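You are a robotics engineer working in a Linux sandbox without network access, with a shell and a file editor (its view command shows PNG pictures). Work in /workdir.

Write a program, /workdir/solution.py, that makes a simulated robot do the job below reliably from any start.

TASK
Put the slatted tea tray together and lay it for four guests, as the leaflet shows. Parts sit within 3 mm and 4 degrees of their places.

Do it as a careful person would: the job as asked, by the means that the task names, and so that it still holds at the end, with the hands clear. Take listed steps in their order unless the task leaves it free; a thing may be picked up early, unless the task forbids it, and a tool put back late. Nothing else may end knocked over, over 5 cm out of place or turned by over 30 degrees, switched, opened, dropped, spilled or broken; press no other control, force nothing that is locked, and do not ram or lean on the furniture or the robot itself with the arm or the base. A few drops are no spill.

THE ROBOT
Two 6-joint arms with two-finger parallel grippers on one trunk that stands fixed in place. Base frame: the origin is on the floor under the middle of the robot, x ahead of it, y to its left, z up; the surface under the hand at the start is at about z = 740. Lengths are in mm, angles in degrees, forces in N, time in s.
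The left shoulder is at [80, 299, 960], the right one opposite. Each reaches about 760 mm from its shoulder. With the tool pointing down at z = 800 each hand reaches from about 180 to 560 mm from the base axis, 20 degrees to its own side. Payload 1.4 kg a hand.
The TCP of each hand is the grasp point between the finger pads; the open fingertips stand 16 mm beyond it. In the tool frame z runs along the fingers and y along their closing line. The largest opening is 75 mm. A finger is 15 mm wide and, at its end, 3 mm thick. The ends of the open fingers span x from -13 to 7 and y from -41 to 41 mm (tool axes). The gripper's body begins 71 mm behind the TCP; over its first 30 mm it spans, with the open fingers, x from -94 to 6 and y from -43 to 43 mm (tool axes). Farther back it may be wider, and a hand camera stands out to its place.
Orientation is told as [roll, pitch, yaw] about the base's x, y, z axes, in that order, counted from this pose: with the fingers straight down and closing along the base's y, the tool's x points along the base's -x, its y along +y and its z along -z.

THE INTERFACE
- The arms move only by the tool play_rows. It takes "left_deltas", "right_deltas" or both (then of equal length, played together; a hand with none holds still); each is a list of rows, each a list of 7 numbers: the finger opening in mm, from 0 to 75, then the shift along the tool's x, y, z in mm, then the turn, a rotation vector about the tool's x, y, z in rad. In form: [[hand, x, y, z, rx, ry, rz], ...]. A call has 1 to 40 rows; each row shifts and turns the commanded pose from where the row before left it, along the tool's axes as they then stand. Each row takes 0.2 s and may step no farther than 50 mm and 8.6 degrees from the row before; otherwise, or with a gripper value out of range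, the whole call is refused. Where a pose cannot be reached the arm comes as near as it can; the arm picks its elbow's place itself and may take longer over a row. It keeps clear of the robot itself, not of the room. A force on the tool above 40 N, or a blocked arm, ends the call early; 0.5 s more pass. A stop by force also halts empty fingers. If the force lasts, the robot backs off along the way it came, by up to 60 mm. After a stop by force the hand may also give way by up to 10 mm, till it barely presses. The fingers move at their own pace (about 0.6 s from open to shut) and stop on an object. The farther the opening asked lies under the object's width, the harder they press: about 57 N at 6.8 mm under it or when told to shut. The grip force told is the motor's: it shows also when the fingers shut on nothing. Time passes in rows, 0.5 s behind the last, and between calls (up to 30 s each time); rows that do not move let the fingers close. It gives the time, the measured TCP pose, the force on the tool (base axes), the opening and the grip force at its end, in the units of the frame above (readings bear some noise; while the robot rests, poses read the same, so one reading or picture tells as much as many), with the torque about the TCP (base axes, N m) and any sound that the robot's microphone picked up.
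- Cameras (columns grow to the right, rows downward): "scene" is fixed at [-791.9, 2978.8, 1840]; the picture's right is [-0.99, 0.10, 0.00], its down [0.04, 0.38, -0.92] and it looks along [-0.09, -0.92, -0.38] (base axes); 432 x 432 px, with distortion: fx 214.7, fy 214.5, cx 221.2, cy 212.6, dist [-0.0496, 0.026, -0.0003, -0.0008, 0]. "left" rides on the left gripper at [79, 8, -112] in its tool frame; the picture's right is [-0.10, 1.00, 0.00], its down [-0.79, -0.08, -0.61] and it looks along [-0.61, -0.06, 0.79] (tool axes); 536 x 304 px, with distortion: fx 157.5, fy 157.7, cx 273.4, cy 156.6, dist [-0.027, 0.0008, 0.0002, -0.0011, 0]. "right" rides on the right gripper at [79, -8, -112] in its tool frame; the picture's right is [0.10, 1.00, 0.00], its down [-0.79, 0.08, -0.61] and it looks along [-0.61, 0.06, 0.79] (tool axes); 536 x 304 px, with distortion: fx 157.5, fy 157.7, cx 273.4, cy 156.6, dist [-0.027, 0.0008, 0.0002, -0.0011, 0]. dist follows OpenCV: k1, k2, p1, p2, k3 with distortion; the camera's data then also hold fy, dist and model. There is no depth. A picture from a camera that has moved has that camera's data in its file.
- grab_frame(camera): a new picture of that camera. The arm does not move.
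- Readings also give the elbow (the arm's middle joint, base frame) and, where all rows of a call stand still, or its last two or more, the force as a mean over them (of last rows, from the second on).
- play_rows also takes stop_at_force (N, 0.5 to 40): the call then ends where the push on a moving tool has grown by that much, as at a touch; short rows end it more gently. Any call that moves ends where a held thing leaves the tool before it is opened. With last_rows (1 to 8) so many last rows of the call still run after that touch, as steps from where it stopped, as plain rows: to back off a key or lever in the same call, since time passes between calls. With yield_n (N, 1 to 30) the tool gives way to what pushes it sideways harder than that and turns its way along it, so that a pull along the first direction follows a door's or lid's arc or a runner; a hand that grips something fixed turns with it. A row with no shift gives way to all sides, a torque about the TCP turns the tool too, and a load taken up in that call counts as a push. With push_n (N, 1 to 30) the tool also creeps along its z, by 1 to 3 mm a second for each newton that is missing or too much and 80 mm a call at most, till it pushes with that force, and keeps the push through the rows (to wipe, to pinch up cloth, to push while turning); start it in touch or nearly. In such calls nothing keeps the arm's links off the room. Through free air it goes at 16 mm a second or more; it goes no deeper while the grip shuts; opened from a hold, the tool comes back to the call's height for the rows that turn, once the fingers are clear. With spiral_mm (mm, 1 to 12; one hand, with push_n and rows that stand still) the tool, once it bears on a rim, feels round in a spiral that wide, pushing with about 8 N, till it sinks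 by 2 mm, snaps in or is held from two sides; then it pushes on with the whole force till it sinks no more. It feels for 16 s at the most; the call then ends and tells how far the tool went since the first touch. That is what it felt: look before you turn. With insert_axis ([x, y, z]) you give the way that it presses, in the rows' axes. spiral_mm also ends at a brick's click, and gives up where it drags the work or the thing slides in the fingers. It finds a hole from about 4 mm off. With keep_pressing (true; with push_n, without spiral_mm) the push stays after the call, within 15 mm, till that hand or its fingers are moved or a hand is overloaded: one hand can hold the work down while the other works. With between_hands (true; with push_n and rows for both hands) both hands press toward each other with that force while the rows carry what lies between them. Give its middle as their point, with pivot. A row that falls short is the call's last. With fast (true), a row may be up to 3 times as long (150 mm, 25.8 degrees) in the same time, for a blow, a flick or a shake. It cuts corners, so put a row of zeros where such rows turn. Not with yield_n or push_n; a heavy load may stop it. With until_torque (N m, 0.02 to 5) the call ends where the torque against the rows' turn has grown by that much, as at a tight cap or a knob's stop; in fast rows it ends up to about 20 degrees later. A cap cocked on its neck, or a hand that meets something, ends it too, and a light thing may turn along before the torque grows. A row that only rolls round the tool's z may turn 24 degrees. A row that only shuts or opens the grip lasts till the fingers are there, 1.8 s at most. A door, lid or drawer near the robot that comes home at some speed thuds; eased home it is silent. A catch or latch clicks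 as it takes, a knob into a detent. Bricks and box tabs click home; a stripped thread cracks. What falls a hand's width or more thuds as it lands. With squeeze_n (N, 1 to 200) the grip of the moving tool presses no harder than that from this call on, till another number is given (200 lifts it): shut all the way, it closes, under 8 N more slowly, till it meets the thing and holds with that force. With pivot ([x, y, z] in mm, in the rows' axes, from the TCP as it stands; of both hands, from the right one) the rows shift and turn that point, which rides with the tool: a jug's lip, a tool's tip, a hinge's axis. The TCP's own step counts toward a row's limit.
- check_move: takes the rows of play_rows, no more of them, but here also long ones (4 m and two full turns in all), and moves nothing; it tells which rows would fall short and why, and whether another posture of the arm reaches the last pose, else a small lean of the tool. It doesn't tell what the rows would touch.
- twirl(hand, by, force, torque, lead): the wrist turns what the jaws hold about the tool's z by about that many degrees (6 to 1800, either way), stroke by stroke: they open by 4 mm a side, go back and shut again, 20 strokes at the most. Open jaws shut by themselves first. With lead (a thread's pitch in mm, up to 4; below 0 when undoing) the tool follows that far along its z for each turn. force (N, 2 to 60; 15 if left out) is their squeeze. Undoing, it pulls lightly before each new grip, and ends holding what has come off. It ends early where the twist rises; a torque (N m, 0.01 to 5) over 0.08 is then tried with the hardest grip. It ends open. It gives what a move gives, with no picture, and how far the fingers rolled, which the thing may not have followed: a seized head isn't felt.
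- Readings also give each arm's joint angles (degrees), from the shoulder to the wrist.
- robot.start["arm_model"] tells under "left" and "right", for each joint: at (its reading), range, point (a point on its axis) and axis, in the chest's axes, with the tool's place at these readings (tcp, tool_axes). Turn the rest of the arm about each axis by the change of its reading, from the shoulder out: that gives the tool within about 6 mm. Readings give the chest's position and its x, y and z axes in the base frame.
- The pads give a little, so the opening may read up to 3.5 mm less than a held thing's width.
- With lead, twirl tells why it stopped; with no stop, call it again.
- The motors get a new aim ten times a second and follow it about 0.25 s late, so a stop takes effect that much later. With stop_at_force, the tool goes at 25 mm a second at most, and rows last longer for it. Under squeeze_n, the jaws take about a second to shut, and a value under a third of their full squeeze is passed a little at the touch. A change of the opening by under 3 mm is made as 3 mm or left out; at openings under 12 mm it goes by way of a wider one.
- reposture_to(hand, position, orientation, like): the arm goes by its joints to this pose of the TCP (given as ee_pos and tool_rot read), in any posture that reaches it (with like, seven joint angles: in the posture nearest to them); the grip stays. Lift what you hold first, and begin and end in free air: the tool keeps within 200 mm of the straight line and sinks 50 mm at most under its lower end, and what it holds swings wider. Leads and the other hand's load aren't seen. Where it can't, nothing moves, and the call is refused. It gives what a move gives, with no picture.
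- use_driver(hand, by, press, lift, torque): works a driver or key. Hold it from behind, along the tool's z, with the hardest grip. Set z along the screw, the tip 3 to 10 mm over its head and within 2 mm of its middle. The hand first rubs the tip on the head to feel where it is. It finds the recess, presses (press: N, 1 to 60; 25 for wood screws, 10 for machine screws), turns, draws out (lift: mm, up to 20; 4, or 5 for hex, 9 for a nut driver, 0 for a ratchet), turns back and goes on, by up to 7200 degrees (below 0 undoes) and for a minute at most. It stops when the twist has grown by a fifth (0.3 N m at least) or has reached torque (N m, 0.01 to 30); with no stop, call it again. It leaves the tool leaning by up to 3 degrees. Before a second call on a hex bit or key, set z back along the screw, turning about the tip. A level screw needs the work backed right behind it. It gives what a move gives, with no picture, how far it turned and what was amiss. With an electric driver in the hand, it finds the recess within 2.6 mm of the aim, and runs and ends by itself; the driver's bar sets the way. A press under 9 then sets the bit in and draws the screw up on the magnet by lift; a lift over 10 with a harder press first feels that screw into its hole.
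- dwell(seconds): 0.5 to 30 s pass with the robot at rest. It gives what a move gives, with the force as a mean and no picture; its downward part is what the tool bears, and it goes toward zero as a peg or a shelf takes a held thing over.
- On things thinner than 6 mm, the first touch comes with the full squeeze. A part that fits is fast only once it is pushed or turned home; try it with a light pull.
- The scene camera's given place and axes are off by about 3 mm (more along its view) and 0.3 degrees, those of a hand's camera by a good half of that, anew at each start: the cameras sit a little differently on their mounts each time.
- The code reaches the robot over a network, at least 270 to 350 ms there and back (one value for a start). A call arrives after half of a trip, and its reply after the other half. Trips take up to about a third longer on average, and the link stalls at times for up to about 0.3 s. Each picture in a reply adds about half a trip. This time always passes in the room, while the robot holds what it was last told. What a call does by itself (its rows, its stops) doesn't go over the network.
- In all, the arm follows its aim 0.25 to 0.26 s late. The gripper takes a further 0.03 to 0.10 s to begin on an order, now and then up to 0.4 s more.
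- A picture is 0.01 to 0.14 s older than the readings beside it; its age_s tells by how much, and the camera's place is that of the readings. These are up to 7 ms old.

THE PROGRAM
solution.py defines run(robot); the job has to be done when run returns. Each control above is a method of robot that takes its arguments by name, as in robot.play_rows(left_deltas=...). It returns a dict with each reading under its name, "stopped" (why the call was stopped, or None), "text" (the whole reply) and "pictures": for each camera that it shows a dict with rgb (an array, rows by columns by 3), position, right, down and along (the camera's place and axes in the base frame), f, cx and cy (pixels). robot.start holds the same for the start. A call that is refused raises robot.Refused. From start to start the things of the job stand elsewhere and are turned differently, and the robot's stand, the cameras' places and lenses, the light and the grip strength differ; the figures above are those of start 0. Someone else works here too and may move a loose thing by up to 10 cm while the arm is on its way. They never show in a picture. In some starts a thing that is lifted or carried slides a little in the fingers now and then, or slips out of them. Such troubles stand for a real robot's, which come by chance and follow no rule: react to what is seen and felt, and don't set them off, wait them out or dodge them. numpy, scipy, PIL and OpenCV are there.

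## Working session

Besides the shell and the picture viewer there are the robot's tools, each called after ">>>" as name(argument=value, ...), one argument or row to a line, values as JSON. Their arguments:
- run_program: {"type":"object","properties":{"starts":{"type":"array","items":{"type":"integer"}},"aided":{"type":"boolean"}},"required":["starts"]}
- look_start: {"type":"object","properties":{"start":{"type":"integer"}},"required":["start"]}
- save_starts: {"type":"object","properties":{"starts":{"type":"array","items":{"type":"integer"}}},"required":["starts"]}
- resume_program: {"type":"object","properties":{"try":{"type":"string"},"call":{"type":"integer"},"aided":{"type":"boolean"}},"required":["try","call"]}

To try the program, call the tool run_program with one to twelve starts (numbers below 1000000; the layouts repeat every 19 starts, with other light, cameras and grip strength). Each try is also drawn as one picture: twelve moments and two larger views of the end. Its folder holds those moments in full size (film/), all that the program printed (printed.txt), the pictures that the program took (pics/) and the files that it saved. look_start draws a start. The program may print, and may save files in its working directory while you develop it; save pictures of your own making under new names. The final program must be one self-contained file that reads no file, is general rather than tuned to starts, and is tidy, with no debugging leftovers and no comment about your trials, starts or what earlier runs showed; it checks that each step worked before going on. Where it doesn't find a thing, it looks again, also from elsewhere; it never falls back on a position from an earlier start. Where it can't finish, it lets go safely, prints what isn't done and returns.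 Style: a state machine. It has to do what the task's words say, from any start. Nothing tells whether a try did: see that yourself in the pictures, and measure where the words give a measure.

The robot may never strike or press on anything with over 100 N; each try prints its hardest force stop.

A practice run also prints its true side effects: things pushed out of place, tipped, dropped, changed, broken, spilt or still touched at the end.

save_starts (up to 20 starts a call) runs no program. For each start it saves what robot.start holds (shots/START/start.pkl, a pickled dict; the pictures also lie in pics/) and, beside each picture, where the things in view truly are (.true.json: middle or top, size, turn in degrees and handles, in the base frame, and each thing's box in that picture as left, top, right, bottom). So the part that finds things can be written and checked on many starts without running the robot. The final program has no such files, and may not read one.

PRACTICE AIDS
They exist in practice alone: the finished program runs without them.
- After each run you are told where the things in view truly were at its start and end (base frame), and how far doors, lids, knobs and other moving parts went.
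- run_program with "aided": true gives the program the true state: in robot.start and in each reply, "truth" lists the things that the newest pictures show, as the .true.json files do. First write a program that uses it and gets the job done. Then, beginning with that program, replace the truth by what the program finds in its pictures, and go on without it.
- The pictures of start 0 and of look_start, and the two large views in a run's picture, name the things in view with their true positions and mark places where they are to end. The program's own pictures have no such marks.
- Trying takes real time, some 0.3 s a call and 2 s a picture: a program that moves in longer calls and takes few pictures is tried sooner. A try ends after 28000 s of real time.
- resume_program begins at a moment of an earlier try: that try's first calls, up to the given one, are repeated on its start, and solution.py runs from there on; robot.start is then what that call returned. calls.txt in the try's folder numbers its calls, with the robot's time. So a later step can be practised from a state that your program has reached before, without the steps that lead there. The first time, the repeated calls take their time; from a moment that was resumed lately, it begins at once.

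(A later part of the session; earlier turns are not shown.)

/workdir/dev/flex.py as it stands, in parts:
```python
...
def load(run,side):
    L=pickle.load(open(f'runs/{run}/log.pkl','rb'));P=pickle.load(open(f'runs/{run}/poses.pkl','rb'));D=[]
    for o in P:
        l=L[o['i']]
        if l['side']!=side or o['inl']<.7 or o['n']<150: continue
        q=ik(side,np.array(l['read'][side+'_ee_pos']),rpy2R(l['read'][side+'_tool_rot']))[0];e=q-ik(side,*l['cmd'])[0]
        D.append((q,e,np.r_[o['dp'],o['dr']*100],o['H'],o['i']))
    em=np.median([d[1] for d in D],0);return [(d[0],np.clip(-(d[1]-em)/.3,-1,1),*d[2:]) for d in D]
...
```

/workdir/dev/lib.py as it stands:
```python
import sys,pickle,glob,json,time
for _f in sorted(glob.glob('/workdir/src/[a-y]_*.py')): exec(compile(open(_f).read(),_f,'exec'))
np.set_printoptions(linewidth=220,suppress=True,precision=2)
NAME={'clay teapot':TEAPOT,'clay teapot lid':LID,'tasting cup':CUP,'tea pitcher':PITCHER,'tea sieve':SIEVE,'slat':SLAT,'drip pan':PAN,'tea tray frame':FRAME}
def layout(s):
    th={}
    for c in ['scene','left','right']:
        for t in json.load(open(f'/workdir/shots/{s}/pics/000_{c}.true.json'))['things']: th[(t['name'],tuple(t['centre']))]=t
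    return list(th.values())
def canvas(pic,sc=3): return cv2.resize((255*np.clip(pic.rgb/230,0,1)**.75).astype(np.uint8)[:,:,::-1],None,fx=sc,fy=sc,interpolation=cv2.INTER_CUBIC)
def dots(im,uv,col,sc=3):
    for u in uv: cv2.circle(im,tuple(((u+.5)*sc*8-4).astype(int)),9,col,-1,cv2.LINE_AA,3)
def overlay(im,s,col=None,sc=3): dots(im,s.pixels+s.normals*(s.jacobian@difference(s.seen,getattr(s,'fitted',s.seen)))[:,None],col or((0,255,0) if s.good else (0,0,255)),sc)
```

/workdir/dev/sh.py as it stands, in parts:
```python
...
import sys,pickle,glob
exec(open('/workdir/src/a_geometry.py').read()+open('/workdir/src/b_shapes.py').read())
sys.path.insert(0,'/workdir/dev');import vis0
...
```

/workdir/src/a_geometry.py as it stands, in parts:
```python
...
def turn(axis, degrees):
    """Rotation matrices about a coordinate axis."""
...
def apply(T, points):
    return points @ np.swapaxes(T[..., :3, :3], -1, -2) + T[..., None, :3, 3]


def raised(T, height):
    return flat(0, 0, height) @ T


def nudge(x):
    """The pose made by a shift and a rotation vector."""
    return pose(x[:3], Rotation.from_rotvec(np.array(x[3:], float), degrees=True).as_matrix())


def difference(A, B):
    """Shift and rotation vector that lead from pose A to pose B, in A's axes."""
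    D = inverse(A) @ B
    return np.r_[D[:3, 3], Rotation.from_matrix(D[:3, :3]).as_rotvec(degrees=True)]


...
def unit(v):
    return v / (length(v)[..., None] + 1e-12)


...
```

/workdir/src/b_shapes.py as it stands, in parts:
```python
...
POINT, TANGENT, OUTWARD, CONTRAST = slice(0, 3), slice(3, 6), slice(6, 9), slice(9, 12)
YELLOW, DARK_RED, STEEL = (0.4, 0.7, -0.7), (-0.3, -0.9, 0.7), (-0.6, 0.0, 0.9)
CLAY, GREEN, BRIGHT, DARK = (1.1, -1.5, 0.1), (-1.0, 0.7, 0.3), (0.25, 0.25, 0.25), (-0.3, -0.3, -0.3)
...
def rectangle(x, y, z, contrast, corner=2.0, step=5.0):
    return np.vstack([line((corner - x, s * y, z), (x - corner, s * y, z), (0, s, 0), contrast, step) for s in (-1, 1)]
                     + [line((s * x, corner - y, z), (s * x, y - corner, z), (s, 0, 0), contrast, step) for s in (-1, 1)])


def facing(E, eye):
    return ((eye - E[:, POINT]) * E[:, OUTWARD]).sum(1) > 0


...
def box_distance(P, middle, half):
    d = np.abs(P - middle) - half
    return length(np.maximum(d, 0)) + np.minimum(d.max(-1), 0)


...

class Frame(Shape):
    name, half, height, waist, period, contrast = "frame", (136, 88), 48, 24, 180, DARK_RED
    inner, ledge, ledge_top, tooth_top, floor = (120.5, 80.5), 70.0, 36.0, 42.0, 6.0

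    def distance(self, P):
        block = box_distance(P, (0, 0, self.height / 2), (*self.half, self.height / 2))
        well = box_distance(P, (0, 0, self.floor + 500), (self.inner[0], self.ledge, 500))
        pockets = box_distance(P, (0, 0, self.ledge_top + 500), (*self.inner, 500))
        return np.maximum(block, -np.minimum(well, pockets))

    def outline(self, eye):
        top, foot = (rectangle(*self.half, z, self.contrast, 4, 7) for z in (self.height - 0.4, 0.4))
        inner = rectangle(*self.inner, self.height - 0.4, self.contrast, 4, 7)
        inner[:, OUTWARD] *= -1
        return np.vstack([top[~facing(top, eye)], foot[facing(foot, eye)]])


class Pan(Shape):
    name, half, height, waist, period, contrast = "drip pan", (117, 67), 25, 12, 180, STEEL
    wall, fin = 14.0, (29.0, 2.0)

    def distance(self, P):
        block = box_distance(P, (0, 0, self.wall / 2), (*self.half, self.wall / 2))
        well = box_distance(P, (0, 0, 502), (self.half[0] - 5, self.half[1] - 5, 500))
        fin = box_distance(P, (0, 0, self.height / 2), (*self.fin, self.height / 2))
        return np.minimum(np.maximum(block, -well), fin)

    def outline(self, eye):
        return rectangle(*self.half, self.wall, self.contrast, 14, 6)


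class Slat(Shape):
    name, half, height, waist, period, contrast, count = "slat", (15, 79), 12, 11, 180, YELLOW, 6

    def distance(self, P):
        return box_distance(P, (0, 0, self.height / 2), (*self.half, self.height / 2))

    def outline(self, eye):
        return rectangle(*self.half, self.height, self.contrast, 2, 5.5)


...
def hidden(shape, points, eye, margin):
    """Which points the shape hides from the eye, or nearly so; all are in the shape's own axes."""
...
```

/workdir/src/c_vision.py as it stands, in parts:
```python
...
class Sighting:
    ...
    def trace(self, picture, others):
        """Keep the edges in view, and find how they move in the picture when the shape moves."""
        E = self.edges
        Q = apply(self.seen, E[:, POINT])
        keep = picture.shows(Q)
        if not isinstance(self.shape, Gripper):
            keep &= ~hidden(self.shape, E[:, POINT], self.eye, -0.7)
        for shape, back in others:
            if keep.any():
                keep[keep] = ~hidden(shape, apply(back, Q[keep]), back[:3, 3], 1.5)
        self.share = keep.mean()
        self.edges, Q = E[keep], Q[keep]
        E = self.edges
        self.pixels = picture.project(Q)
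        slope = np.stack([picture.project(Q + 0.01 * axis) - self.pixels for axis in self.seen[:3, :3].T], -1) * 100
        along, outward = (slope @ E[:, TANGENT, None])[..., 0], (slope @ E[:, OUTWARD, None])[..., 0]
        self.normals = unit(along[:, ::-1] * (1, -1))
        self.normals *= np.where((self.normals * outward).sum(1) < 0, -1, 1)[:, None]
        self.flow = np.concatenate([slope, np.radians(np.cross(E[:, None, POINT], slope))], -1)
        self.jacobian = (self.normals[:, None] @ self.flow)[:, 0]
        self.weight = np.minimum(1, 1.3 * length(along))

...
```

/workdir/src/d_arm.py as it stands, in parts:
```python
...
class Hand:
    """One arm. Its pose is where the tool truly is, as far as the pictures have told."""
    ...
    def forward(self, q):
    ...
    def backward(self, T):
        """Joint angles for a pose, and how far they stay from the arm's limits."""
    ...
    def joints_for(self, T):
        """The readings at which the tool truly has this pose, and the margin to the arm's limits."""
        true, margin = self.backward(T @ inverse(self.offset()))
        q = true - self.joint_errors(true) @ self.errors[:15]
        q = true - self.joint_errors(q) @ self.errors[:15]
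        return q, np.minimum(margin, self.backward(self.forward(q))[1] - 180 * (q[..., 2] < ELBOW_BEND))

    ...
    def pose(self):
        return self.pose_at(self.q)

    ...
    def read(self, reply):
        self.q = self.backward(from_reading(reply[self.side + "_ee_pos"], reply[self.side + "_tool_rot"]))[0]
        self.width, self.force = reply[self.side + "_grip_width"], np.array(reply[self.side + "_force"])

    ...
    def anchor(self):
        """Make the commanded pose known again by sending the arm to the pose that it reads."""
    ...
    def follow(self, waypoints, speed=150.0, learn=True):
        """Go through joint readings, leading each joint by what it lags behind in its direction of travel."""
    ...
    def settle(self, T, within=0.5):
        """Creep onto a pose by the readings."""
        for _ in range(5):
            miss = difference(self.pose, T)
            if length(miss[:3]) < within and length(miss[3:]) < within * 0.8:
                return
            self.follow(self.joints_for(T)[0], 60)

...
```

```bash
cd /workdir; cat dev/leaf.py dev/leaf2.py; python3 - <<'E'
import pickle
for r in ['004_start12','005_start6','005_start11','005_start17']:
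    L=pickle.load(open(f'runs/{r}/log.pkl','rb'))
    print(r,[(i,l['tag'][:6]) for i,l in enumerate(L)])
E
ls -la v
```

```text
import pickle,cv2,numpy as np
L=pickle.load(open('runs/004_start12/log.pkl','rb'))
def K_(p): return np.array([[p['f'],0,p['cx']],[0,p['fy'],p['cy']],[0,0,1]])
def proj(p,xy):
    o,_=cv2.projectPoints(np.c_[xy,np.ones(len(xy))],np.zeros(3),np.zeros(3),K_(p),p['dist']);return o[:,0]
def unproj(p,uv): return cv2.undistortPoints(np.array(uv,float)[:,None],K_(p),p['dist'])[:,0]
S=4;M=20
gx,gy=np.meshgrid(np.arange(-136-M,136+M+.01,1/S),np.arange(88+M,-88-M-.01,-1/S))
def warp(p,H):
    q=cv2.perspectiveTransform(np.c_[gx.ravel(),gy.ravel()][None],H)[0]
    x,y=q[:,0],q[:,1];r2=x*x+y*y;k1,k2,p1,p2,_=p['dist'];k=1+k1*r2+k2*r2*r2
    u=p['f']*(x*k+2*p1*x*y+p2*(r2+2*x*x))+p['cx'];v=p['fy']*(y*k+p1*(r2+2*y*y)+2*p2*x*y)+p['cy']
    return cv2.remap(p['rgb'].astype(np.float32),u.reshape(gx.shape).astype(np.float32),v.reshape(gx.shape).astype(np.float32),cv2.INTER_CUBIC)
C=np.array([[-136,88],[136,88],[136,-88],[-136,-88]],np.float32)
outs=[]
for i in range(4,14):
    p=L[i]['pic'];g=cv2.cvtColor(p['rgb'],cv2.COLOR_RGB2GRAY)
    m=(cv2.GaussianBlur(g,(0,0),.7)<75).astype(np.uint8);m[125:]=0
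    cs,_=cv2.findContours(m,cv2.RETR_EXTERNAL,cv2.CHAIN_APPROX_NONE)
    best=None
    for c in cs:
        h=cv2.convexHull(c);a=cv2.approxPolyDP(h,2.5,True)
        if len(a)==4 and cv2.contourArea(a)>2000 and (best is None or a[:,0,0].mean()<best[:,0].mean()): best=a[:,0].astype(float)
    if best is None: print(i,'no');continue
    b=best[np.argsort(-best[:,1])];top=b[:2][np.argsort(-b[:2,0])];bot=b[2:][np.argsort(b[2:,0])]
    H=cv2.getPerspectiveTransform(C,unproj(p,np.r_[top,bot]).astype(np.float32))
    for it in range(4):
        w=warp(p,H).mean(2);lines=[]
        for side in range(4):
            pts=[]
            for t in np.linspace(-.9,.9,30):
                if side%2==0:
                    x=t*136;s=1 if side==0 else -1;ys=s*(88+np.arange(-6,9,.25));prof=np.array([w[int(round((88+M-y)*S)),int((x+136+M)*S)-6:int((x+136+M)*S)+6].mean() for y in ys]);co=ys
                else:
                    y=t*88;s=1 if side==1 else -1;xs=s*(136+np.arange(-6,9,.25));prof=np.array([w[int((88+M-y)*S)-6:int((88+M-y)*S)+6,int(round((xx+136+M)*S))].mean() for xx in xs]);co=xs
                k0=prof.argmin();half=(prof.min()+prof[-8:].mean())/2;k=k0+np.argmax(prof[k0:]>half)
                c=co[k-1]+(co[k]-co[k-1])*(half-prof[k-1])/(prof[k]-prof[k-1])
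                pts.append((x,c) if side%2==0 else (c,y))
            vx,vy,x0,y0=cv2.fitLine(np.array(pts,np.float32),cv2.DIST_HUBER,0,.01,.01).ravel();lines.append(np.array([vy,-vx,vx*y0-vy*x0]))
        cs=np.array([np.cross(lines[k-1],lines[k]) for k in range(4)]);cs=(cs[:,:2]/cs[:,2:]).astype(np.float32)
        H=H@cv2.getPerspectiveTransform(C,cs)
    print(i,np.abs(cs-C).max())
    w=warp(p,H);outs.append(w/w[:30].mean()*220)
a=np.mean(outs,0);np.save('v/leaf.npy',a)
a=a+1.2*(a-cv2.GaussianBlur(a,(0,0),7))
im=np.clip(a,0,255).astype(np.uint8)[:,:,::-1].copy()
for x in range(-140,141,20): cv2.line(im,(int((x+136+M)*S),0),(int((x+136+M)*S),30),(255,0,0));cv2.putText(im,str(x),(int((x+136+M)*S)-15,45),0,.45,(255,0,0))
for y in range(-80,81,20): cv2.line(im,(0,int((88+M-y)*S)),(30,int((88+M-y)*S)),(255,0,0));cv2.putText(im,str(y),(32,int((88+M-y)*S)+5),0,.45,(255,0,0))
cv2.imwrite('v/a.png',im)
import numpy as np,cv2
from scipy.ndimage import map_coordinates
from scipy.optimize import minimize
a=np.load('v/leaf.npy');S=4;M=20
def samp(im,x,y): return map_coordinates(im,[(88+M-y)*S,(x+136+M)*S],order=1)
g=a.mean(2);th=np.linspace(0,2*np.pi,90,endpoint=False)
def fitc(im,c,r0,r1):
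    rs=np.arange(r0,r1,.5)
    f=lambda p:np.var(samp(im,p[0]+np.outer(rs,np.cos(th)),p[1]+np.outer(rs,np.sin(th))*p[2]),axis=1).sum()
    return minimize(f,[*c,1],method='Nelder-Mead').x.round(3)
for c in [(-93,-47),(-31,-47),(31,-47),(93,-47)]: print('cup',fitc(g,c,8,22))
print('pot',fitc(a[:,:,0],(-60,35),2,24));print('sieve',fitc(g,(60,35),15,27))
xs=np.arange(-130,130,.25);pr=np.mean([samp(a[:,:,0]-a[:,:,2],xs,np.full_like(xs,y)) for y in range(-18,-5)],0)
h=(np.percentile(pr,80)+np.percentile(pr,5))/2;k=np.where(np.diff(np.sign(pr-h)))[0];e=xs[k]+.25*(h-pr[k])/(pr[k+1]-pr[k]);print(e.round(1),((e[::2]+e[1::2])/2).round(2))
004_start12 [(0, 'a'), (1, 'a'), (2, 'leaf'), (3, 'leaf'), (4, 'leaf'), (5, 'leaf'), (6, 'leaf'), (7, 'leaf'), (8, 'leaf'), (9, 'leaf'), (10, 'leaf'), (11, 'leaf'), (12, 'leaf'), (13, 'leaf'), (14, 'leaf'), (15, 'leaf'), (16, 'leaf'), (17, 'leaf'), (18, 'leaf'), (19, 'leaf'), (20, 'leaf'), (21, 'frame'), (22, 'frame'), (23, 'frame'), (24, 'frame'), (25, 'frame'), (26, 'frame'), (27, 'frame'), (28, 'frame'), (29, 'frame'), (30, 'frame'), (31, 'frame'), (32, 'frame'), (33, 'frame'), (34, 'frame'), (35, 'pan'), (36, 'pan'), (37, 'pan'), (38, 'pan'), (39, 'pan'), (40, 'pot'), (41, 'lid'), (42, 'cup'), (43, 'pitche'), (44, 'sieve'), (45, 'sieve'), (46, 'sieve')]
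005_start6 [(0, 'home'), (1, 'home'), (2, 'rand'), (3, 'rand'), (4, 'rand'), (5, 'rand'), (6, 'rand'), (7, 'rand'), (8, 'rand'), (9, 'rand'), (10, 'rand'), (11, 'rand'), (12, 'rand'), (13, 'rand'), (14, 'clay t'), (15, 'clay t'), (16, 'clay t'), (17, 'clay t'), (18, 'clay t'), (19, 'clay t'), (20, 'clay t'), (21, 'clay t'), (22, 'clay t'), (23, 'clay t'), (24, 'clay t'), (25, 'clay t'), (26, 'clay t'), (27, 'clay t'), (28, 'tastin'), (29, 'tastin'), (30, 'tastin'), (31, 'tastin'), (32, 'tastin'), (33, 'tastin'), (34, 'tastin'), (35, 'tastin'), (36, 'tastin'), (37, 'tastin'), (38, 'rand'), (39, 'rand'), (40, 'rand'), (41, 'rand'), (42, 'rand'), (43, 'rand'), (44, 'rand'), (45, 'rand'), (46, 'rand'), (47, 'rand'), (48, 'rand'), (49, 'rand'), (50, 'tea pi'), (51, 'tea pi'), (52, 'tea pi'), (53, 'tea pi'), (54, 'tea pi'), (55, 'tea pi'), (56, 'tea pi'), (57, 'tea pi'), (58, 'tea pi'), (59, 'tea pi'), (60, 'tea si'), (61, 'tea si'), (62, 'tea si'), (63, 'tea si'), (64, 'tea si'), (65, 'tea si'), (66, 'tea si'), (67, 'tea si'), (68, 'tea si'), (69, 'tea si'), (70, 'grip'), (71, 'grip'), (72, 'grip'), (73, 'grip'), (74, 'grip'), (75, 'grip'), (76, 'grip'), (77, 'grip'), (78, 'self'), (79, 'grip'), (80, 'self'), (81, 'grip'), (82, 'self'), (83, 'grip'), (84, 'self'), (85, 'grip'), (86, 'self'), (87, 'grip'), (88, 'self')]
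005_start11 [(0, 'home'), (1, 'home'), (2, 'rand'), (3, 'rand'), (4, 'rand'), (5, 'rand'), (6, 'rand'), (7, 'rand'), (8, 'rand'), (9, 'rand'), (10, 'rand'), (11, 'rand'), (12, 'rand'), (13, 'rand'), (14, 'clay t'), (15, 'clay t'), (16, 'clay t'), (17, 'clay t'), (18, 'clay t'), (19, 'clay t'), (20, 'clay t'), (21, 'clay t'), (22, 'clay t'), (23, 'clay t'), (24, 'clay t'), (25, 'clay t'), (26, 'clay t'), (27, 'clay t'), (28, 'clay t'), (29, 'clay t'), (30, 'clay t'), (31, 'clay t'), (32, 'clay t'), (33, 'clay t'), (34, 'rand'), (35, 'rand'), (36, 'rand'), (37, 'rand'), (38, 'rand'), (39, 'rand'), (40, 'rand'), (41, 'rand'), (42, 'rand'), (43, 'rand'), (44, 'rand'), (45, 'rand'), (46, 'tea pi'), (47, 'tea pi'), (48, 'tea pi'), (49, 'tea pi'), (50, 'tea pi'), (51, 'tea pi'), (52, 'tea pi'), (53, 'tea pi'), (54, 'tea pi'), (55, 'tea pi'), (56, 'tea si'), (57, 'tea si'), (58, 'tea si'), (59, 'tea si'), (60, 'tea si'), (61, 'tea si'), (62, 'tea si'), (63, 'tea si'), (64, 'tea si'), (65, 'tea si'), (66, 'tastin'), (67, 'tastin'), (68, 'tastin'), (69, 'tastin'), (70, 'tastin'), (71, 'tastin'), (72, 'tastin'), (73, 'tastin'), (74, 'tastin'), (75, 'tastin'), (76, 'grip'), (77, 'grip'), (78, 'grip'), (79, 'grip'), (80, 'grip'), (81, 'grip'), (82, 'grip'), (83, 'grip'), (84, 'self'), (85, 'grip'), (86, 'self'), (87, 'grip'), (88, 'self'), (89, 'grip'), (90, 'self'), (91, 'grip'), (92, 'self'), (93, 'grip'), (94, 'self')]
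005_start17 [(0, 'home'), (1, 'home'), (2, 'rand'), (3, 'rand'), (4, 'rand'), (5, 'rand'), (6, 'rand'), (7, 'rand'), (8, 'rand'), (9, 'rand'), (10, 'rand'), (11, 'rand'), (12, 'rand'), (13, 'rand'), (14, 'clay t'), (15, 'clay t'), (16, 'clay t'), (17, 'clay t'), (18, 'clay t'), (19, 'clay t'), (20, 'clay t'), (21, 'clay t'), (22, 'clay t'), (23, 'clay t'), (24, 'clay t'), (25, 'clay t'), (26, 'clay t'), (27, 'clay t'), (28, 'tastin'), (29, 'tastin'), (30, 'tastin'), (31, 'tastin'), (32, 'tastin'), (33, 'tastin'), (34, 'tastin'), (35, 'tastin'), (36, 'tastin'), (37, 'tastin'), (38, 'rand'), (39, 'rand'), (40, 'rand'), (41, 'rand'), (42, 'rand'), (43, 'rand'), (44, 'rand'), (45, 'rand'), (46, 'rand'), (47, 'rand'), (48, 'rand'), (49, 'rand'), (50, 'tea pi'), (51, 'tea pi'), (52, 'tea pi'), (53, 'tea pi'), (54, 'tea pi'), (55, 'tea pi'), (56, 'tea pi'), (57, 'tea pi'), (58, 'tea pi'), (59, 'tea pi'), (60, 'tea si'), (61, 'tea si'), (62, 'tea si'), (63, 'tea si'), (64, 'tea si'), (65, 'tea si'), (66, 'tea si'), (67, 'tea si'), (68, 'tea si'), (69, 'tea si'), (70, 'grip'), (71, 'grip'), (72, 'grip'), (73, 'grip'), (74, 'grip'), (75, 'grip'), (76, 'grip'), (77, 'grip'), (78, 'self'), (79, 'grip'), (80, 'self'), (81, 'grip'), (82, 'self'), (83, 'grip'), (84, 'self'), (85, 'grip'), (86, 'self'), (87, 'grip'), (88, 'self')]
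total 42384
drwxr-xr-x 2 agent agent     4096 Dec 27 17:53 .
drwxr-xr-x 9 agent agent     4096 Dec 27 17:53 ..
-rw-r--r-- 1 agent agent  1267351 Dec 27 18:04 a.png
-rw-r--r-- 1 agent agent  2634860 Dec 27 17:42 b.png
-rw-r--r-- 1 agent agent   279064 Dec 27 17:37 c1.png
-rw-r--r-- 1 agent agent   428564 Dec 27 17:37 c2.png
-rw-r--r-- 1 agent agent   490896 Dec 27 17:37 c3.png
-rw-r--r-- 1 agent agent   526877 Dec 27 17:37 c4.png
-rw-r--r-- 1 agent agent   479736 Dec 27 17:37 c5.png
-rw-r--r-- 1 agent agent   635267 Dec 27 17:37 c6.png
-rw-r--r-- 1 agent agent   635267 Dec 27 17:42 c_clay_teapot.png
-rw-r--r-- 1 agent agent   428564 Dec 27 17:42 c_clay_teapot_lid.png
-rw-r--r-- 1 agent agent   500332 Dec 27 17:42 c_tasting_cup.png
-rw-r--r-- 1 agent agent   552054 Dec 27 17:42 c_tea_pitcher.png
-rw-r--r-- 1 agent agent   518672 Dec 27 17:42 c_tea_sieve.png
-rw-r--r-- 1 agent agent 12964748 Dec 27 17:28 leaf.npy
-rw-r--r-- 1 agent agent  3936429 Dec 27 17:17 m0.png
-rw-r--r-- 1 agent agent  3531083 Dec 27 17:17 m12.png
-rw-r--r-- 1 agent agent  2624402 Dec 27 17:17 m16.png
-rw-r--r-- 1 agent agent  3718177 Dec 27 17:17 m4.png
-rw-r--r-- 1 agent agent  3721327 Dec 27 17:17 m8.png
-rw-r--r-- 1 agent agent   664455 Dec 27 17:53 s_cup.png
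-rw-r--r-- 1 agent agent   543467 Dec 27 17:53 s_lid.png
-rw-r--r-- 1 agent agent   708642 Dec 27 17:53 s_pitcher.png
-rw-r--r-- 1 agent agent   680834 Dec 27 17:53 s_sieve.png
-rw-r--r-- 1 agent agent   861184 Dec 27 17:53 s_teapot.png
```

```bash
cd /workdir; python3 - <<'E'
import pickle,cv2,numpy as np
L=pickle.load(open('runs/004_start12/log.pkl','rb'))
def im(i,s=1.8):
    a=L[i]['pic']['rgb'].astype(np.float32);a=(255*np.clip(a/a.max(),0,1)**.7).astype(np.uint8)[::-1,::-1,::-1]
    return cv2.resize(a,None,fx=s,fy=s,interpolation=cv2.INTER_CUBIC)
cv2.imwrite('v/a.png',np.vstack([np.hstack([im(2),im(22)]),np.hstack([im(28),im(36)])]))
a=np.load('v/leaf.npy');a=a+1.2*(a-cv2.GaussianBlur(a,(0,0),7));cv2.imwrite('v/b.png',np.clip(a,0,255).astype(np.uint8)[:,:,::-1])
E
```

```text
(no output)
```

View /workdir/v/a.png

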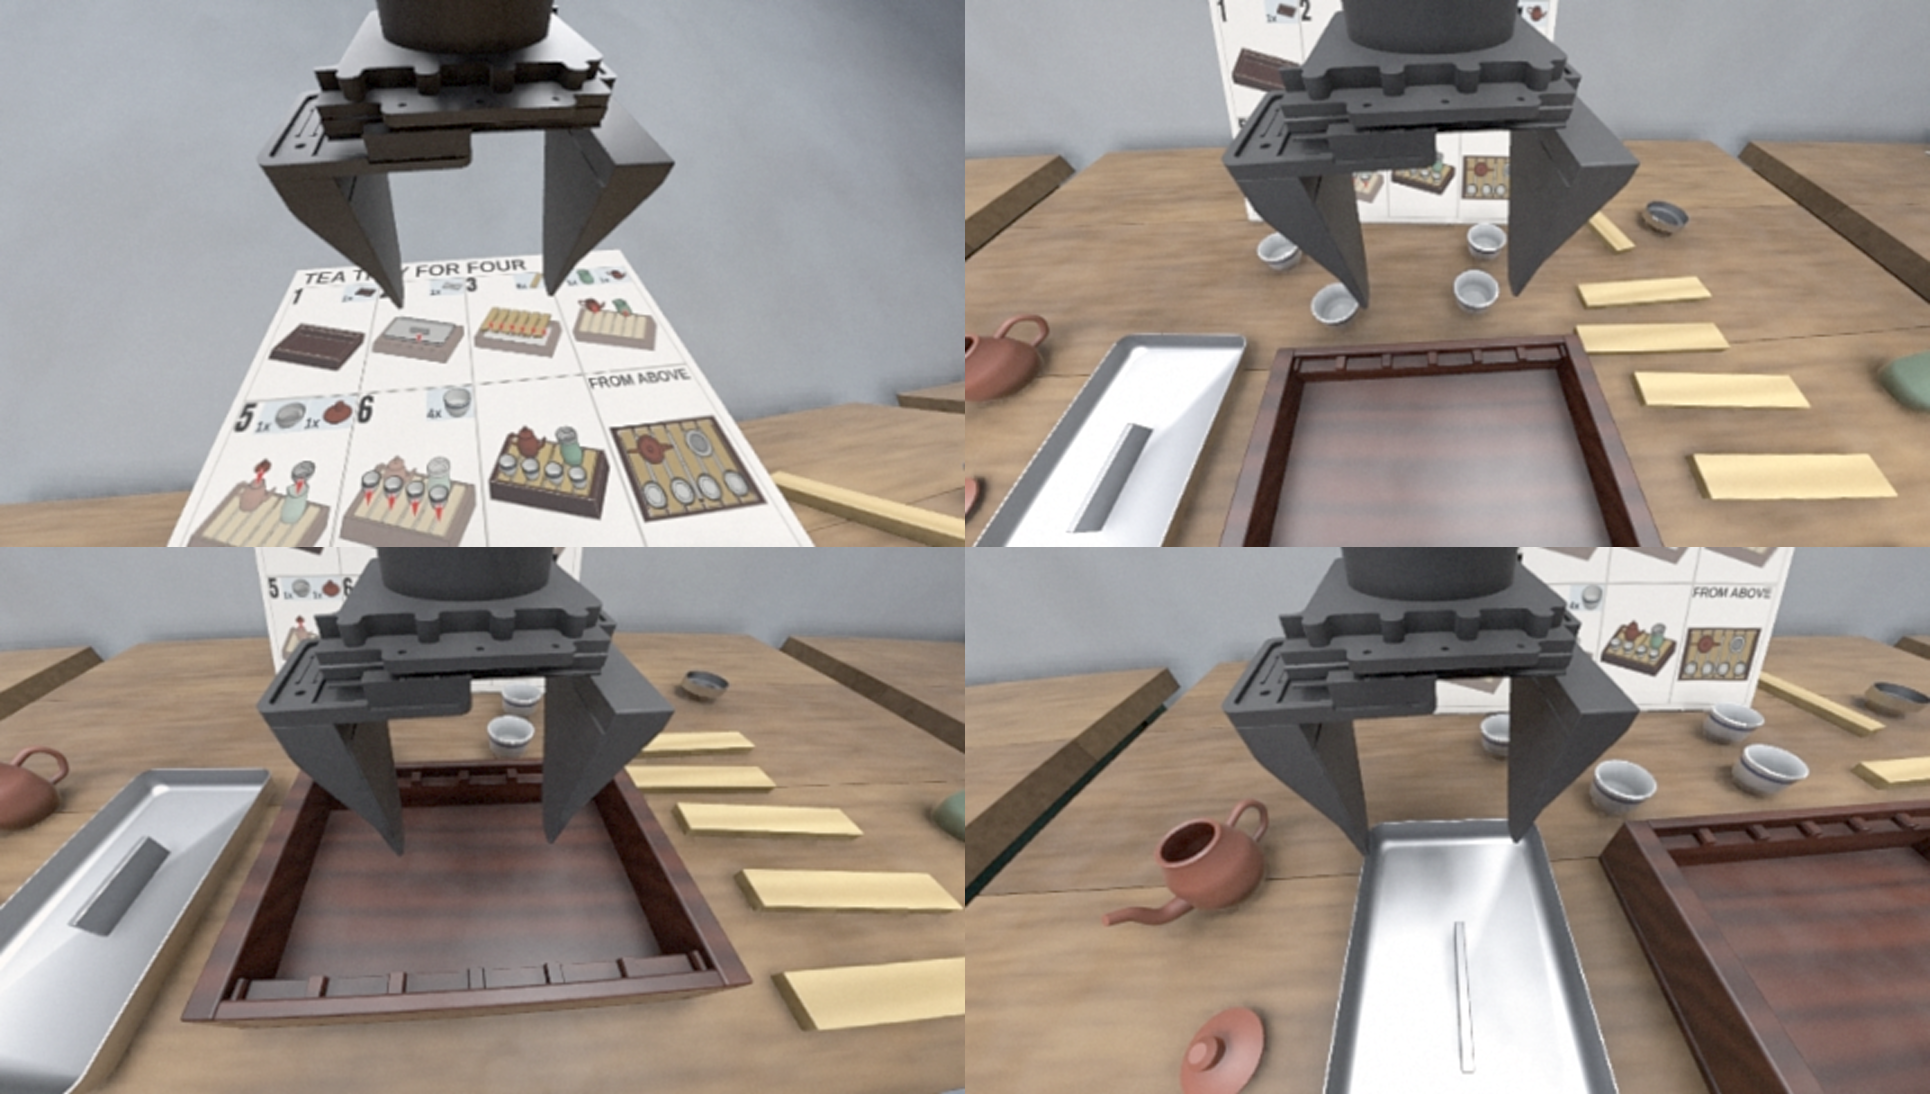

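View /workdir/v/b.png

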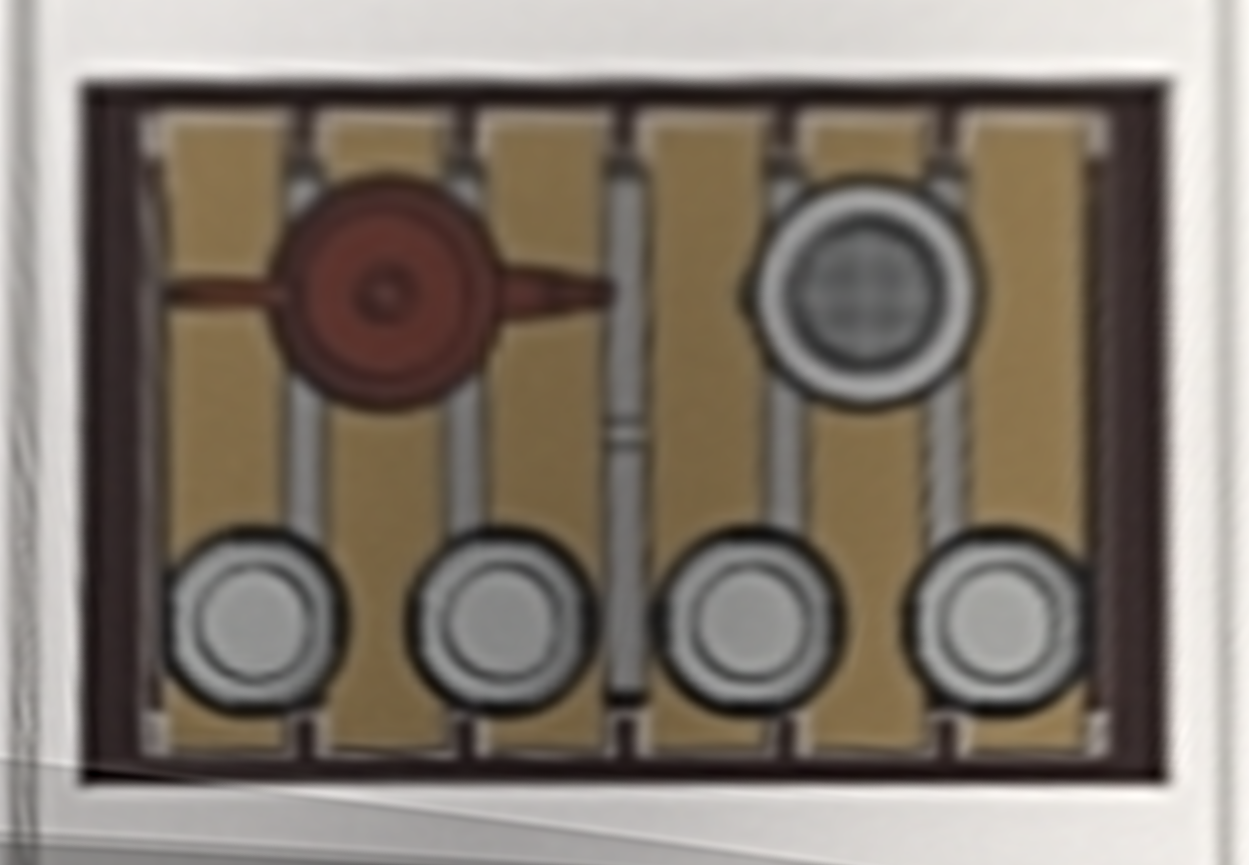

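```bash
cd /workdir; head -c 2500 runs/006_start17/printed.txt; python3 - <<'E'
import re
p='/workdir/src/b_shapes.py';s=open(p).read()
a=s.index('class Frame(Shape)');b=s.index('class Slat(Shape)')
s=s[:a]+'''class Frame(Shape):
    name, half, height, waist, period, contrast = "frame", (136, 88), 48, 24, 180, DARK_RED
    inner, ledge, ledge_top, floor = (120.3, 80.4), 70.0, 36.0, 9.5

    def distance(self, P):
        block = box_distance(P, (0, 0, self.height / 2), (*self.half, self.height / 2))
        well = box_distance(P, (0, 0, self.floor + 500), (self.inner[0], self.ledge, 500))
        pockets = box_distance(P, (0, 0, self.ledge_top + 500), (*self.inner, 500))
        return np.maximum(block, -np.minimum(well, pockets))

    def outline(self, eye):
        top, foot = (rectangle(*self.half, z, self.contrast, 4, 7) for z in (self.height - 0.4, 0.4))
        inner = rectangle(*self.inner, self.height - 0.4, BRIGHT, 4, 7)
        inner[:, OUTWARD] *= -1
        walls = unit(eye - inner[:, POINT])
        return np.vstack([top[~facing(top, eye)], foot[facing(foot, eye)], inner[(walls * inner[:, OUTWARD]).sum(1) > 0.15]])


class Pan(Shape):
    name, half, height, waist, period, contrast = "drip pan", (117, 67), 25, 20, 180, STEEL
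    wall, fin = 22.5, (29.0, 3.0)

    def distance(self, P):
        walls = box_distance(P[..., :2], 0, self.half) + 0.3 * (self.wall - P[..., 2])
        shell = np.maximum(np.maximum(walls, np.abs(P[..., 2] - self.wall / 2) - self.wall / 2), np.minimum(-walls, P[..., 2]) - 2)
        return np.minimum(shell, box_distance(P, (0, 0, self.height / 2), (*self.fin, self.height / 2)))

    def outline(self, eye):
        return rectangle(*self.half, self.wall, self.contrast, 14, 6)


'''+s[b:]
open(p,'w').write(s)
p='/workdir/src/c_vision.py';s=open(p).read()
s=s.replace('''                keep[keep] = ~hidden(shape, apply(back, Q[keep]), back[:3, 3], 1.5)
''','''                keep[keep] = ~hidden(shape, apply(back, Q[keep]), back[:3, 3], 1.5)
            if self.shape is FRAME and shape is SLAT:
                keep &= shape.distance(apply(back, Q)) > 3.5
''')
open(p,'w').write(s)
E
python3 dev/replay.py 005_start17 40 4 9 | tail -30
```

```text
every row is in reach
left hand would fall short: row 1 (row 1: joint 4 at its end (1 is at the shoulder); short by 461.0 mm and 0.0 degrees; no clear posture reaches the last pose from here)
75 74.5
65 64.6
55 54.7
45 44.5
35 34.6
25 24.7
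15 14.4
5 5.3
0 0.0
time: 102.8
left_ee_pos: [299.7, 299.6, 999.5]
left_tool_rot: [0.1, -49.4, 0.1]
left_force: [-0.4, 0.0, -0.5]
left_torque: [0.02, 0.03, 0.0]
left_grip_width: 0.0
left_grasp_force: 41.4
left_joint angles: [0.3, -44.0, 0.0, 138.8, 35.8, 90.5, 0.3]
left_elbow: [-103.0, 300.8, 1150.1]
right_ee_pos: [398.9, -397.6, 901.3]
right_tool_rot: [0.1, -0.3, -0.1]
right_force: [-6.8, 2.3, -2.5]
right_torque: [-0.02, -0.04, -0.01]
right_grip_width: 0.0
right_grasp_force: 44.9
right_joint angles: [-14.4, 28.7, 0.0, 86.4, 64.6, 89.8, -14.3]
right_elbow: [202.0, -335.9, 1192.1]
chest position: [-0.1, 0.1, 959.9]
chest axes: [[1.0, 0.0, 0.0], [0.0, 1.0, 0.0], [0.0, 0.0, 1.0]]
800 [401.7, -57.3, 806.3] [0.8, -0.2, 0.2] [2.0, 0.9, 1.3]
780 [402.0, -57.1, 787.6] [0.9, -0.4, 0.2] [0.2, 0.5, 1.7]
770 [401.5, -57.0, 776.7] [0.8, -0.3, 0.2] [2.0, 0.4, 0.5]
765 [401.6, -57.2, 772.7] [0.8, -0.3, 0.2] [1.4, -0.2, 1.5]
760 [401.6, -57.5, 767.1] [0.7, -0.2, 0.2] [0.6, 0.6, 0.9]
756 [401.8, -57.1, 763.5] [0.8, -0.3, 0.2] [0.3, 0.4, 1.1]
752 [401.4, -57.6, 759.3] [0.7, -0.2, 0.1] [0.5, -0.8, 2.0]
748 [401.5, -57.4, 757.4] [0.7, -0.2, 0.2] [-0.5, -0.2, 3.0]
744 [401.4, -57.2, 757.2] [0.7, -0.2, 0.2] [-0.1, -1.0, 3.7]
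740 [401.4, -57.3, 757.0] [0.7, -0.2, 0.2] [-1.5, -0.7, 6.7]
735 [401.5, -57.4, 757.0] [0.7, -0.2, 0.1] [-2.2, -1.3, 7.7]
730 [401.4, -57.2, 756.9] [0.7, -0.2, 0.1] [-3.6, -2.1, 11.4]
740 [401.4, -57.2, 757.2] [0.7, -0.2, 0.2] [-1.2, 0.6, 6.3]
750 [401.2, -57.1, 757.5] [0.7, -0.2, 0.2] [0.3, 0.1, 3.4]
760 [399.7, -58.0, 758.3] [0.5, 0.2, 0.2] [1.5, 0.4, 0.1]
770 [395.5, -61.1, 761.2] [-0.1, 1.2, 0.2] [0.7, 0.1, -2.1]
780 [395.8, -60.8, 771.9] [-0.1, 1.1, 0.2] [-0.4, -0.7, -0.5]
time: 137.6
left_ee_pos: [299.7, 300.0, 999.5]
left_tool_rot: [0.1, -49.4, 0.1]
left_force: [-0.2, 0.5, 0.2]
left_torque: [0.01, -0.02, 0.01]
left_grip_width: 0.0
left_grasp_force: 41.1
left_joint angles: [0.3, -44.0, 0.0, 138.8, 35.8, 90.5, 0.3]
left_elbow: [-103.0, 300.8, 1150.1]
right_ee_pos: [401.3, -56.7, 758.1]
right_tool_rot: [0.9, -0.2, 0.2]
right_force: [0.5, 0.4, -0.4]
right_torque: [-0.04, -0.02, -0.03]
right_grip_width: 20.1
right_grasp_force: 0.0
right_joint angles: [32.0, 53.1, 0.0, 79.0, 47.2, 89.4, 31.9]
right_elbow: [256.1, -177.1,13 l rand 0.1s 16 9 [] [-0.6 -0.7 -1.  -0.  -0.3 -0.1] 
14 l clay t 0.0s 16 1 [] [ 2.2 -0.7 -1.7  0.1  0.2  0.1] 
15 l clay t 0.1s 16 3 [] [ 2.7 -0.7 -2.1  0.  -0.1  0.1] 
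16 l clay t 0.1s 16 3 [] [ 1.9 -0.3 -1.3  0.1  0.1  0.2] 
17 l clay t 0.0s 16 1 [] [ 1.4 -0.4 -1.5  0.3  0.1 -0. ] 
18 l clay t 0.0s 16 2 [] [ 1.8  0.5  0.1  0.2  0.  -0. ] 
19 l clay t 0.0s 16 2 [] [ 1.8  0.5  0.2  0.2 -0.1  0.1] 
20 l clay t 0.0s 16 2 [] [-0.2 -0.   0.7  0.2 -0.2  0.3] 
21 l clay t 0.0s 16 2 [] [ 0.7  1.  -0.3  0.1  0.4 -0. ] 
22 l clay t 0.0s 16 3 [] [-0.1  1.  -0.4  0.1  0.4 -0.2] 
23 l clay t 0.0s 16 2 [] [ 1.   0.9 -0.4  0.   0.5  0. ] 
24 l clay t 0.0s 16 2 [] [1.7 0.1 0.6 0.3 0.  0.1] gauge [-6. -2.] -0.2 fra:1.5/-1 dri:2.8/-0 sla:1.4/0 sla:1.7/0 sla:1.5/-0 sla:2.1/0 sla:4.8/-0 sla:1.5/-0 tea:2.2/-2 pit:2.8/2 sie:2.8 lid:4.0 cup:3.1 cup:0.7 cup:2.4 cup:0.4
25 l clay t 0.1s 16 4 [] [ 0.4 -1.   0.   0.1  0.2  0.1] 
26 l clay t 0.1s 16 4 [] [-0.2 -1.7 -0.3 -0.4 -0.1  0.1] 
27 l clay t 0.1s 16 4 [] [ 0.7 -1.4 -0.1  0.2  0.2  0.2] 
28 l tastin 0.1s 16 8 [] [ 0.7  0.6  0.6 -0.  -0.4  0. ] 
29 l tastin 0.1s 16 7 [] [ 0.2  0.6  0.  -0.  -0.3  0. ] 
30 l tastin 0.1s 16 7 [] [-1.2 -0.1  1.4  0.1 -0.3 -0.1] 
31 l tastin 0.1s 16 4 [] [-1.4  0.1  0.3  0.1  0.  -0.1] 
32 l tastin 0.1s 16 4 [] [-0.7 -0.4  1.2 -0.2  0.1 -0.1] 
33 l tastin 0.1s 16 5 [] [-1.1 -0.   0.2  0.1  0.1 -0.1] 
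34 l tastin 0.1s 16 6 [] [ 0.1  0.2  0.4 -0.  -0.1  0.1] 
35 l tastin 0.1s 16 10 [] [-0.1  0.1  0.7 -0.3 -0.2 -0.1] 
36 l tastin 0.1s 16 8 [] [-0.3 -0.2  1.6 -0.4 -0.   0.1] gauge [-6. -2.] -0.0 fra:3.5/0 dri:3.1/-0 sla:1.7/0 sla:2.1/0 sla:1.8/-0 sla:2.5/0 sla:5.4/-0 sla:1.8/-0 tea:2.9/-2 pit:3.3/2 sie:3.3 lid:4.1 cup:3.5 cup:0.9 cup:2.4 cup:0.7
37 l tastin 0.1s 16 9 [] [-0.3  0.6  0.8  0.  -0.2 -0.1] 
38 r rand 0.1s 16 9 [] [ 0.1  0.7 -0.2  0.2  0.2 -0.1] 
39 r rand 0.1s 16 9 [] [ 0.7  0.3  0.4  0.3  0.2 -0. ] 
gauge [-5.  3.] -0.8 fra:0.2/0 dri:2.9/-0 sla:1.3/0 sla:1.6/0 sla:1.5/-0 sla:2.1/0 sla:4.7/-0 sla:1.3/-0 tea:2.9/-2 pit:2.7/2 sie:3.1 lid:4.0 cup:3.5 cup:0.9 cup:2.5 cup:0.7
[-0.5   0.18  0.9   0.01  0.81  1.05  0.22  0.29  0.21 -0.17 -0.   -0.    0.03 -0.03 -0.01 -2.38 -3.29 -3.72  0.04 -0.32 -4.6  -0.37  0.65  0.82  0.04 -0.15 -0.06]
[ 0.61  0.38 -0.31 -0.79 -0.25 -0.25  0.23  0.03  0.05  0.03  0.04  0.   -0.02  0.05  0.01 -2.69  1.17 -0.89  0.46 -0.66 -0.15  0.72  0.33  0.44  0.26  0.21 -0.02]
```

```bash
cd /workdir; cp solution.py dev/old_solution.py; cat src/a_*.py src/b_*.py src/c_*.py src/d_*.py > solution.py; cat >> solution.py <<'E'

def run(robot):
    np.set_printoptions(linewidth=200,suppress=True,precision=2)
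    L,R=Hand(robot,'left'),Hand(robot,'right')
    L.anchor();print('anchor',L.q-L.command);R.anchor()
    def probe(h,T):
        d=difference(h.forward(h.command),T)
        r=robot.check_move(**{h.side+'_deltas':[[75.0,*d[:3].tolist(),*np.radians(d[3:]).tolist()]]})
        return r
    first=True
    R.follow([R.joints_for(pose((250,-490,1000),turn(2,-45)@DOWN))[0]])
    for z in (760,830):
      for yaw in (0,-60,-120,-170):
        for y in (200,130,60,0):
            out=[]
            for x in (260,220,190,160,130):
                T=pose((x,y,z),turn(2,yaw)@DOWN)
                if L.backward(T)[1]<1: out.append('   -');continue
                r=probe(L,T)
                if first: print({k:v for k,v in r.items() if k!='pictures'});first=False
                t=r['text'];ok='short' not in t or 'none' in t.lower()
                out.append(f'{x}:'+t[:110].replace('\n',' '))
            print(z,yaw,y,*out,sep=' | ')
    # motion accuracy
    rng=np.random.default_rng(0)
    for k in range(5):
        T=pose((rng.uniform(300,480),rng.uniform(200,500),900),turn(2,rng.uniform(-60,60))@DOWN)
        L.follow([L.joints_for(T)[0]]);print('far',difference(L.pose,T),L.lag.ravel())
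        for j in range(6):
            T=raised(T,-12)@nudge(np.r_[rng.normal(size=3)*1.0,rng.normal(size=3)*.3]*(j%2))
            L.follow([L.joints_for(T)[0]],60);a=difference(L.pose,T);L.settle(T,.4);print('  step',a,difference(L.pose,T),L.force)
E
```

```text
(no output)
```

>>> run_program(
  starts=[0],
)

```text
start 0: the program ran to its end; ended at 292 s after 331 calls; force stops 0; side effects: none; picture: runs/007_start0/film.png
truly, at the start (base frame, mm): drip pan middle [419.0, 589.0, 752.0], turned 2.0 degrees; slat middle [314.0, 63.0, 746.0], turned 3.0 degrees; slat middle [388.0, 90.0, 746.0], turned -7.0 degrees; slat middle [459.0, 75.0, 746.0], turned -7.0 degrees; slat middle [515.0, 99.0, 746.0], turned 0.0 degrees; slat middle [571.0, 60.0, 746.0], turned -4.0 degrees; slat middle [737.0, 167.0, 746.0], turned 94.0 degrees; clay teapot middle [436.0, 734.0, 768.0], turned -87.0 degrees; clay teapot lid middle [361.0, 767.0, 754.0], turned -117.0 degrees; tea pitcher middle [465.0, -101.0, 773.0], turned 40.0 degrees; tea sieve middle [374.0, -110.0, 753.0], turned -77.0 degrees; tasting cup middle [554.0, 397.0, 756.0], turned 27.0 degrees; tasting cup middle [596.0, 541.0, 756.0], turned -177.0 degrees; tasting cup middle [591.0, 239.0, 756.0], turned 106.0 degrees; tea tray frame middle [420.0, 350.0, 764.0], turned -90.0 degrees; jasmine middle [475.0, -690.0, 758.0], turned -65.0 degrees
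truly, at the end (base frame, mm): drip pan middle [419.0, 589.0, 752.0], turned 2.0 degrees; slat middle [314.0, 63.0, 746.0], turned 3.0 degrees; slat middle [388.0, 90.0, 746.0], turned -7.0 degrees; slat middle [459.0, 75.0, 746.0], turned -7.0 degrees; slat middle [515.0, 99.0, 746.0], turned 0.0 degrees; slat middle [571.0, 60.0, 746.0], turned -4.0 degrees; slat middle [737.0, 167.0, 746.0], turned 94.0 degrees; clay teapot middle [436.0, 734.0, 768.0], turned -87.0 degrees; clay teapot lid middle [361.0, 767.0, 754.0], turned -117.0 degrees; tea pitcher middle [465.0, -101.0, 773.0], turned 40.0 degrees; tea sieve middle [374.0, -110.0, 753.0], turned -77.0 degrees; tasting cup middle [554.0, 397.0, 756.0], turned 27.0 degrees; tasting cup middle [591.0, 239.0, 756.0], turned 106.0 degrees; tasting cup middle [649.0, 24.0, 756.0], turned -145.0 degrees; tea tray frame middle [420.0, 350.0, 764.0], turned -90.0 degrees; jasmine middle [475.0, -690.0, 758.0], turned -65.0 degrees
  -0.03] [ 0.7  -0.67  0.35  0.14  0.1   0.07] [-0.5 -1.3 -2.5]
  step [-0.02 -0.1   1.1  -0.11 -0.   -0.21] [ 0.04 -0.23 -0.1  -0.01  0.1   0.1 ] [-0.7 -0.2  2.5]
  step [-1.    0.41 -1.2  -0.11 -0.1   0.09] [-1.08  0.21  0.5  -0.21 -0.2  -0.01] [ 2.9 -0.1 -1.2]
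  step [-0.39 -0.37  0.02 -0.01 -0.2  -0.03] [-2.45  1.76 -0.96 -0.21 -0.3  -0.13] [ 1.9  0.8 -0.7]
far [ 0.39 -1.35 -1.11  0.3   0.   -0.02] [-0.23 -0.39 -0.04 -0.27 -0.24 -0.29  0.11  0.76  0.41  0.13  0.36 -0.01]
  step [ 1.42  0.    2.09  0.3   0.3  -0.02] [ 0.9   0.28  0.9   0.1   0.1  -0.12] [3.2 0.1 0.4]
  step [-1.45 -0.1   1.38 -0.09  0.07  0.15] [ 1.43  0.49  0.69 -0.19  0.47  0.05] [-0.3 -0.4  1.3]
  step [-0.97  0.33  0.08  0.01 -0.13 -0.05] [ 0.25  0.01  0.19  0.01  0.07 -0.05] [-0.9  1.   1.1]
  step [ 1.13 -0.55  0.59 -0.03  0.05 -0.09] [-0.76  0.94 -0.11 -0.13 -0.15  0.01] [-1.1  0.1 -1.5]
  step [ 1.45 -0.54  2.88 -0.03  0.55 -0.08] [ 0.2  -0.   -0.41  0.07  0.05  0.12] [-0.5  0.5  2. ]
  step [-0.77 -0.64  0.59  0.17  0.02 -0.06] [-0.18 -0.31  0.09 -0.03  0.12  0.14] [ 4.8  0.9 -0.2]
far [-0.23 -1.59 -0.11  0.2   0.1   0.46] [-0.43 -0.69 -0.14 -0.41 -0.13  0.02 -0.23  0.83  0.81 -0.13  0.26  0.22]
  step [-0.76  1.02  0.09  0.   -0.5  -0.24] [-0.61 -0.02 -0.2   0.1  -0.1  -0.04] [ 0.6 -1.  -0.3]
  step [ 0.07  0.73  1.24  0.09 -0.01 -0.05] [ 0.27  0.1   0.13 -0.01 -0.01  0.05] [1.5 0.2 1.8]
  step [ 0.39 -0.53  1.73 -0.01 -0.01  0.15] [-0.11  0.26 -0.17 -0.01  0.09 -0.05] [-0.1 -0.3 -0.9]
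  step [0.7  0.31 1.85 0.12 0.3  0.16] [-0.07  0.02 -0.45  0.02 -0.   -0.04] [-1.2 -0.2  0.5]
  step [-0.29 -0.15  1.75  0.02 -0.   -0.04] [-0.52  0.39  0.45  0.02 -0.1  -0.14] [-1.1  0.2 -1.7]
  step [ 1.15 -0.72  0.69 -0.03  0.19  0.22] [-2.45  0.3  -1.5  -0.03 -0.31  0.11] [-3.4 -0.1 -0.1]
far [ 0.65  0.34 -0.8   0.3  -0.1   0.13] [-0.08 -0.31 -0.23 -0.47 -0.1  -0.1   0.37  0.88  0.59  0.03  0.5   0.47]
  step [ 0.77 -0.9   1.39  0.2   0.2  -0.37] [-0.25  0.37 -0.9  -0.2  -0.2  -0.17] [-3.1 -1.4  0.3]
  step [-1.71 -0.13 -0.01  0.2  -0.43 -0.15] [-1.26  0.71 -0.7   0.1  -0.23 -0.15] [-1.4  0.5 -2.4]
  step [ 0.96 -0.53  0.92 -0.2   0.37 -0.16] [-0.47 -0.02 -0.39 -0.11 -0.03  0.05] [-3.4 -1.   0.1]
  step [ 2.15 -1.49  1.24  0.23  0.36  0.13] [-1.22  0.23 -1.86 -0.07 -0.34  0.03] [-2.4  0.1 -0.5]
  step [ 1.   -0.4   1.04  0.13  0.46  0.13] [-0.11 -0.33 -0.15 -0.07 -0.04 -0.17] [ 0.1 -0.1 -1.6]
  step [ 0.55 -0.21  0.13  0.16  0.15  0.14] [-0.13  0.61  0.62 -0.14  0.25  0.14] [-0.9  0.3  1.3]
```

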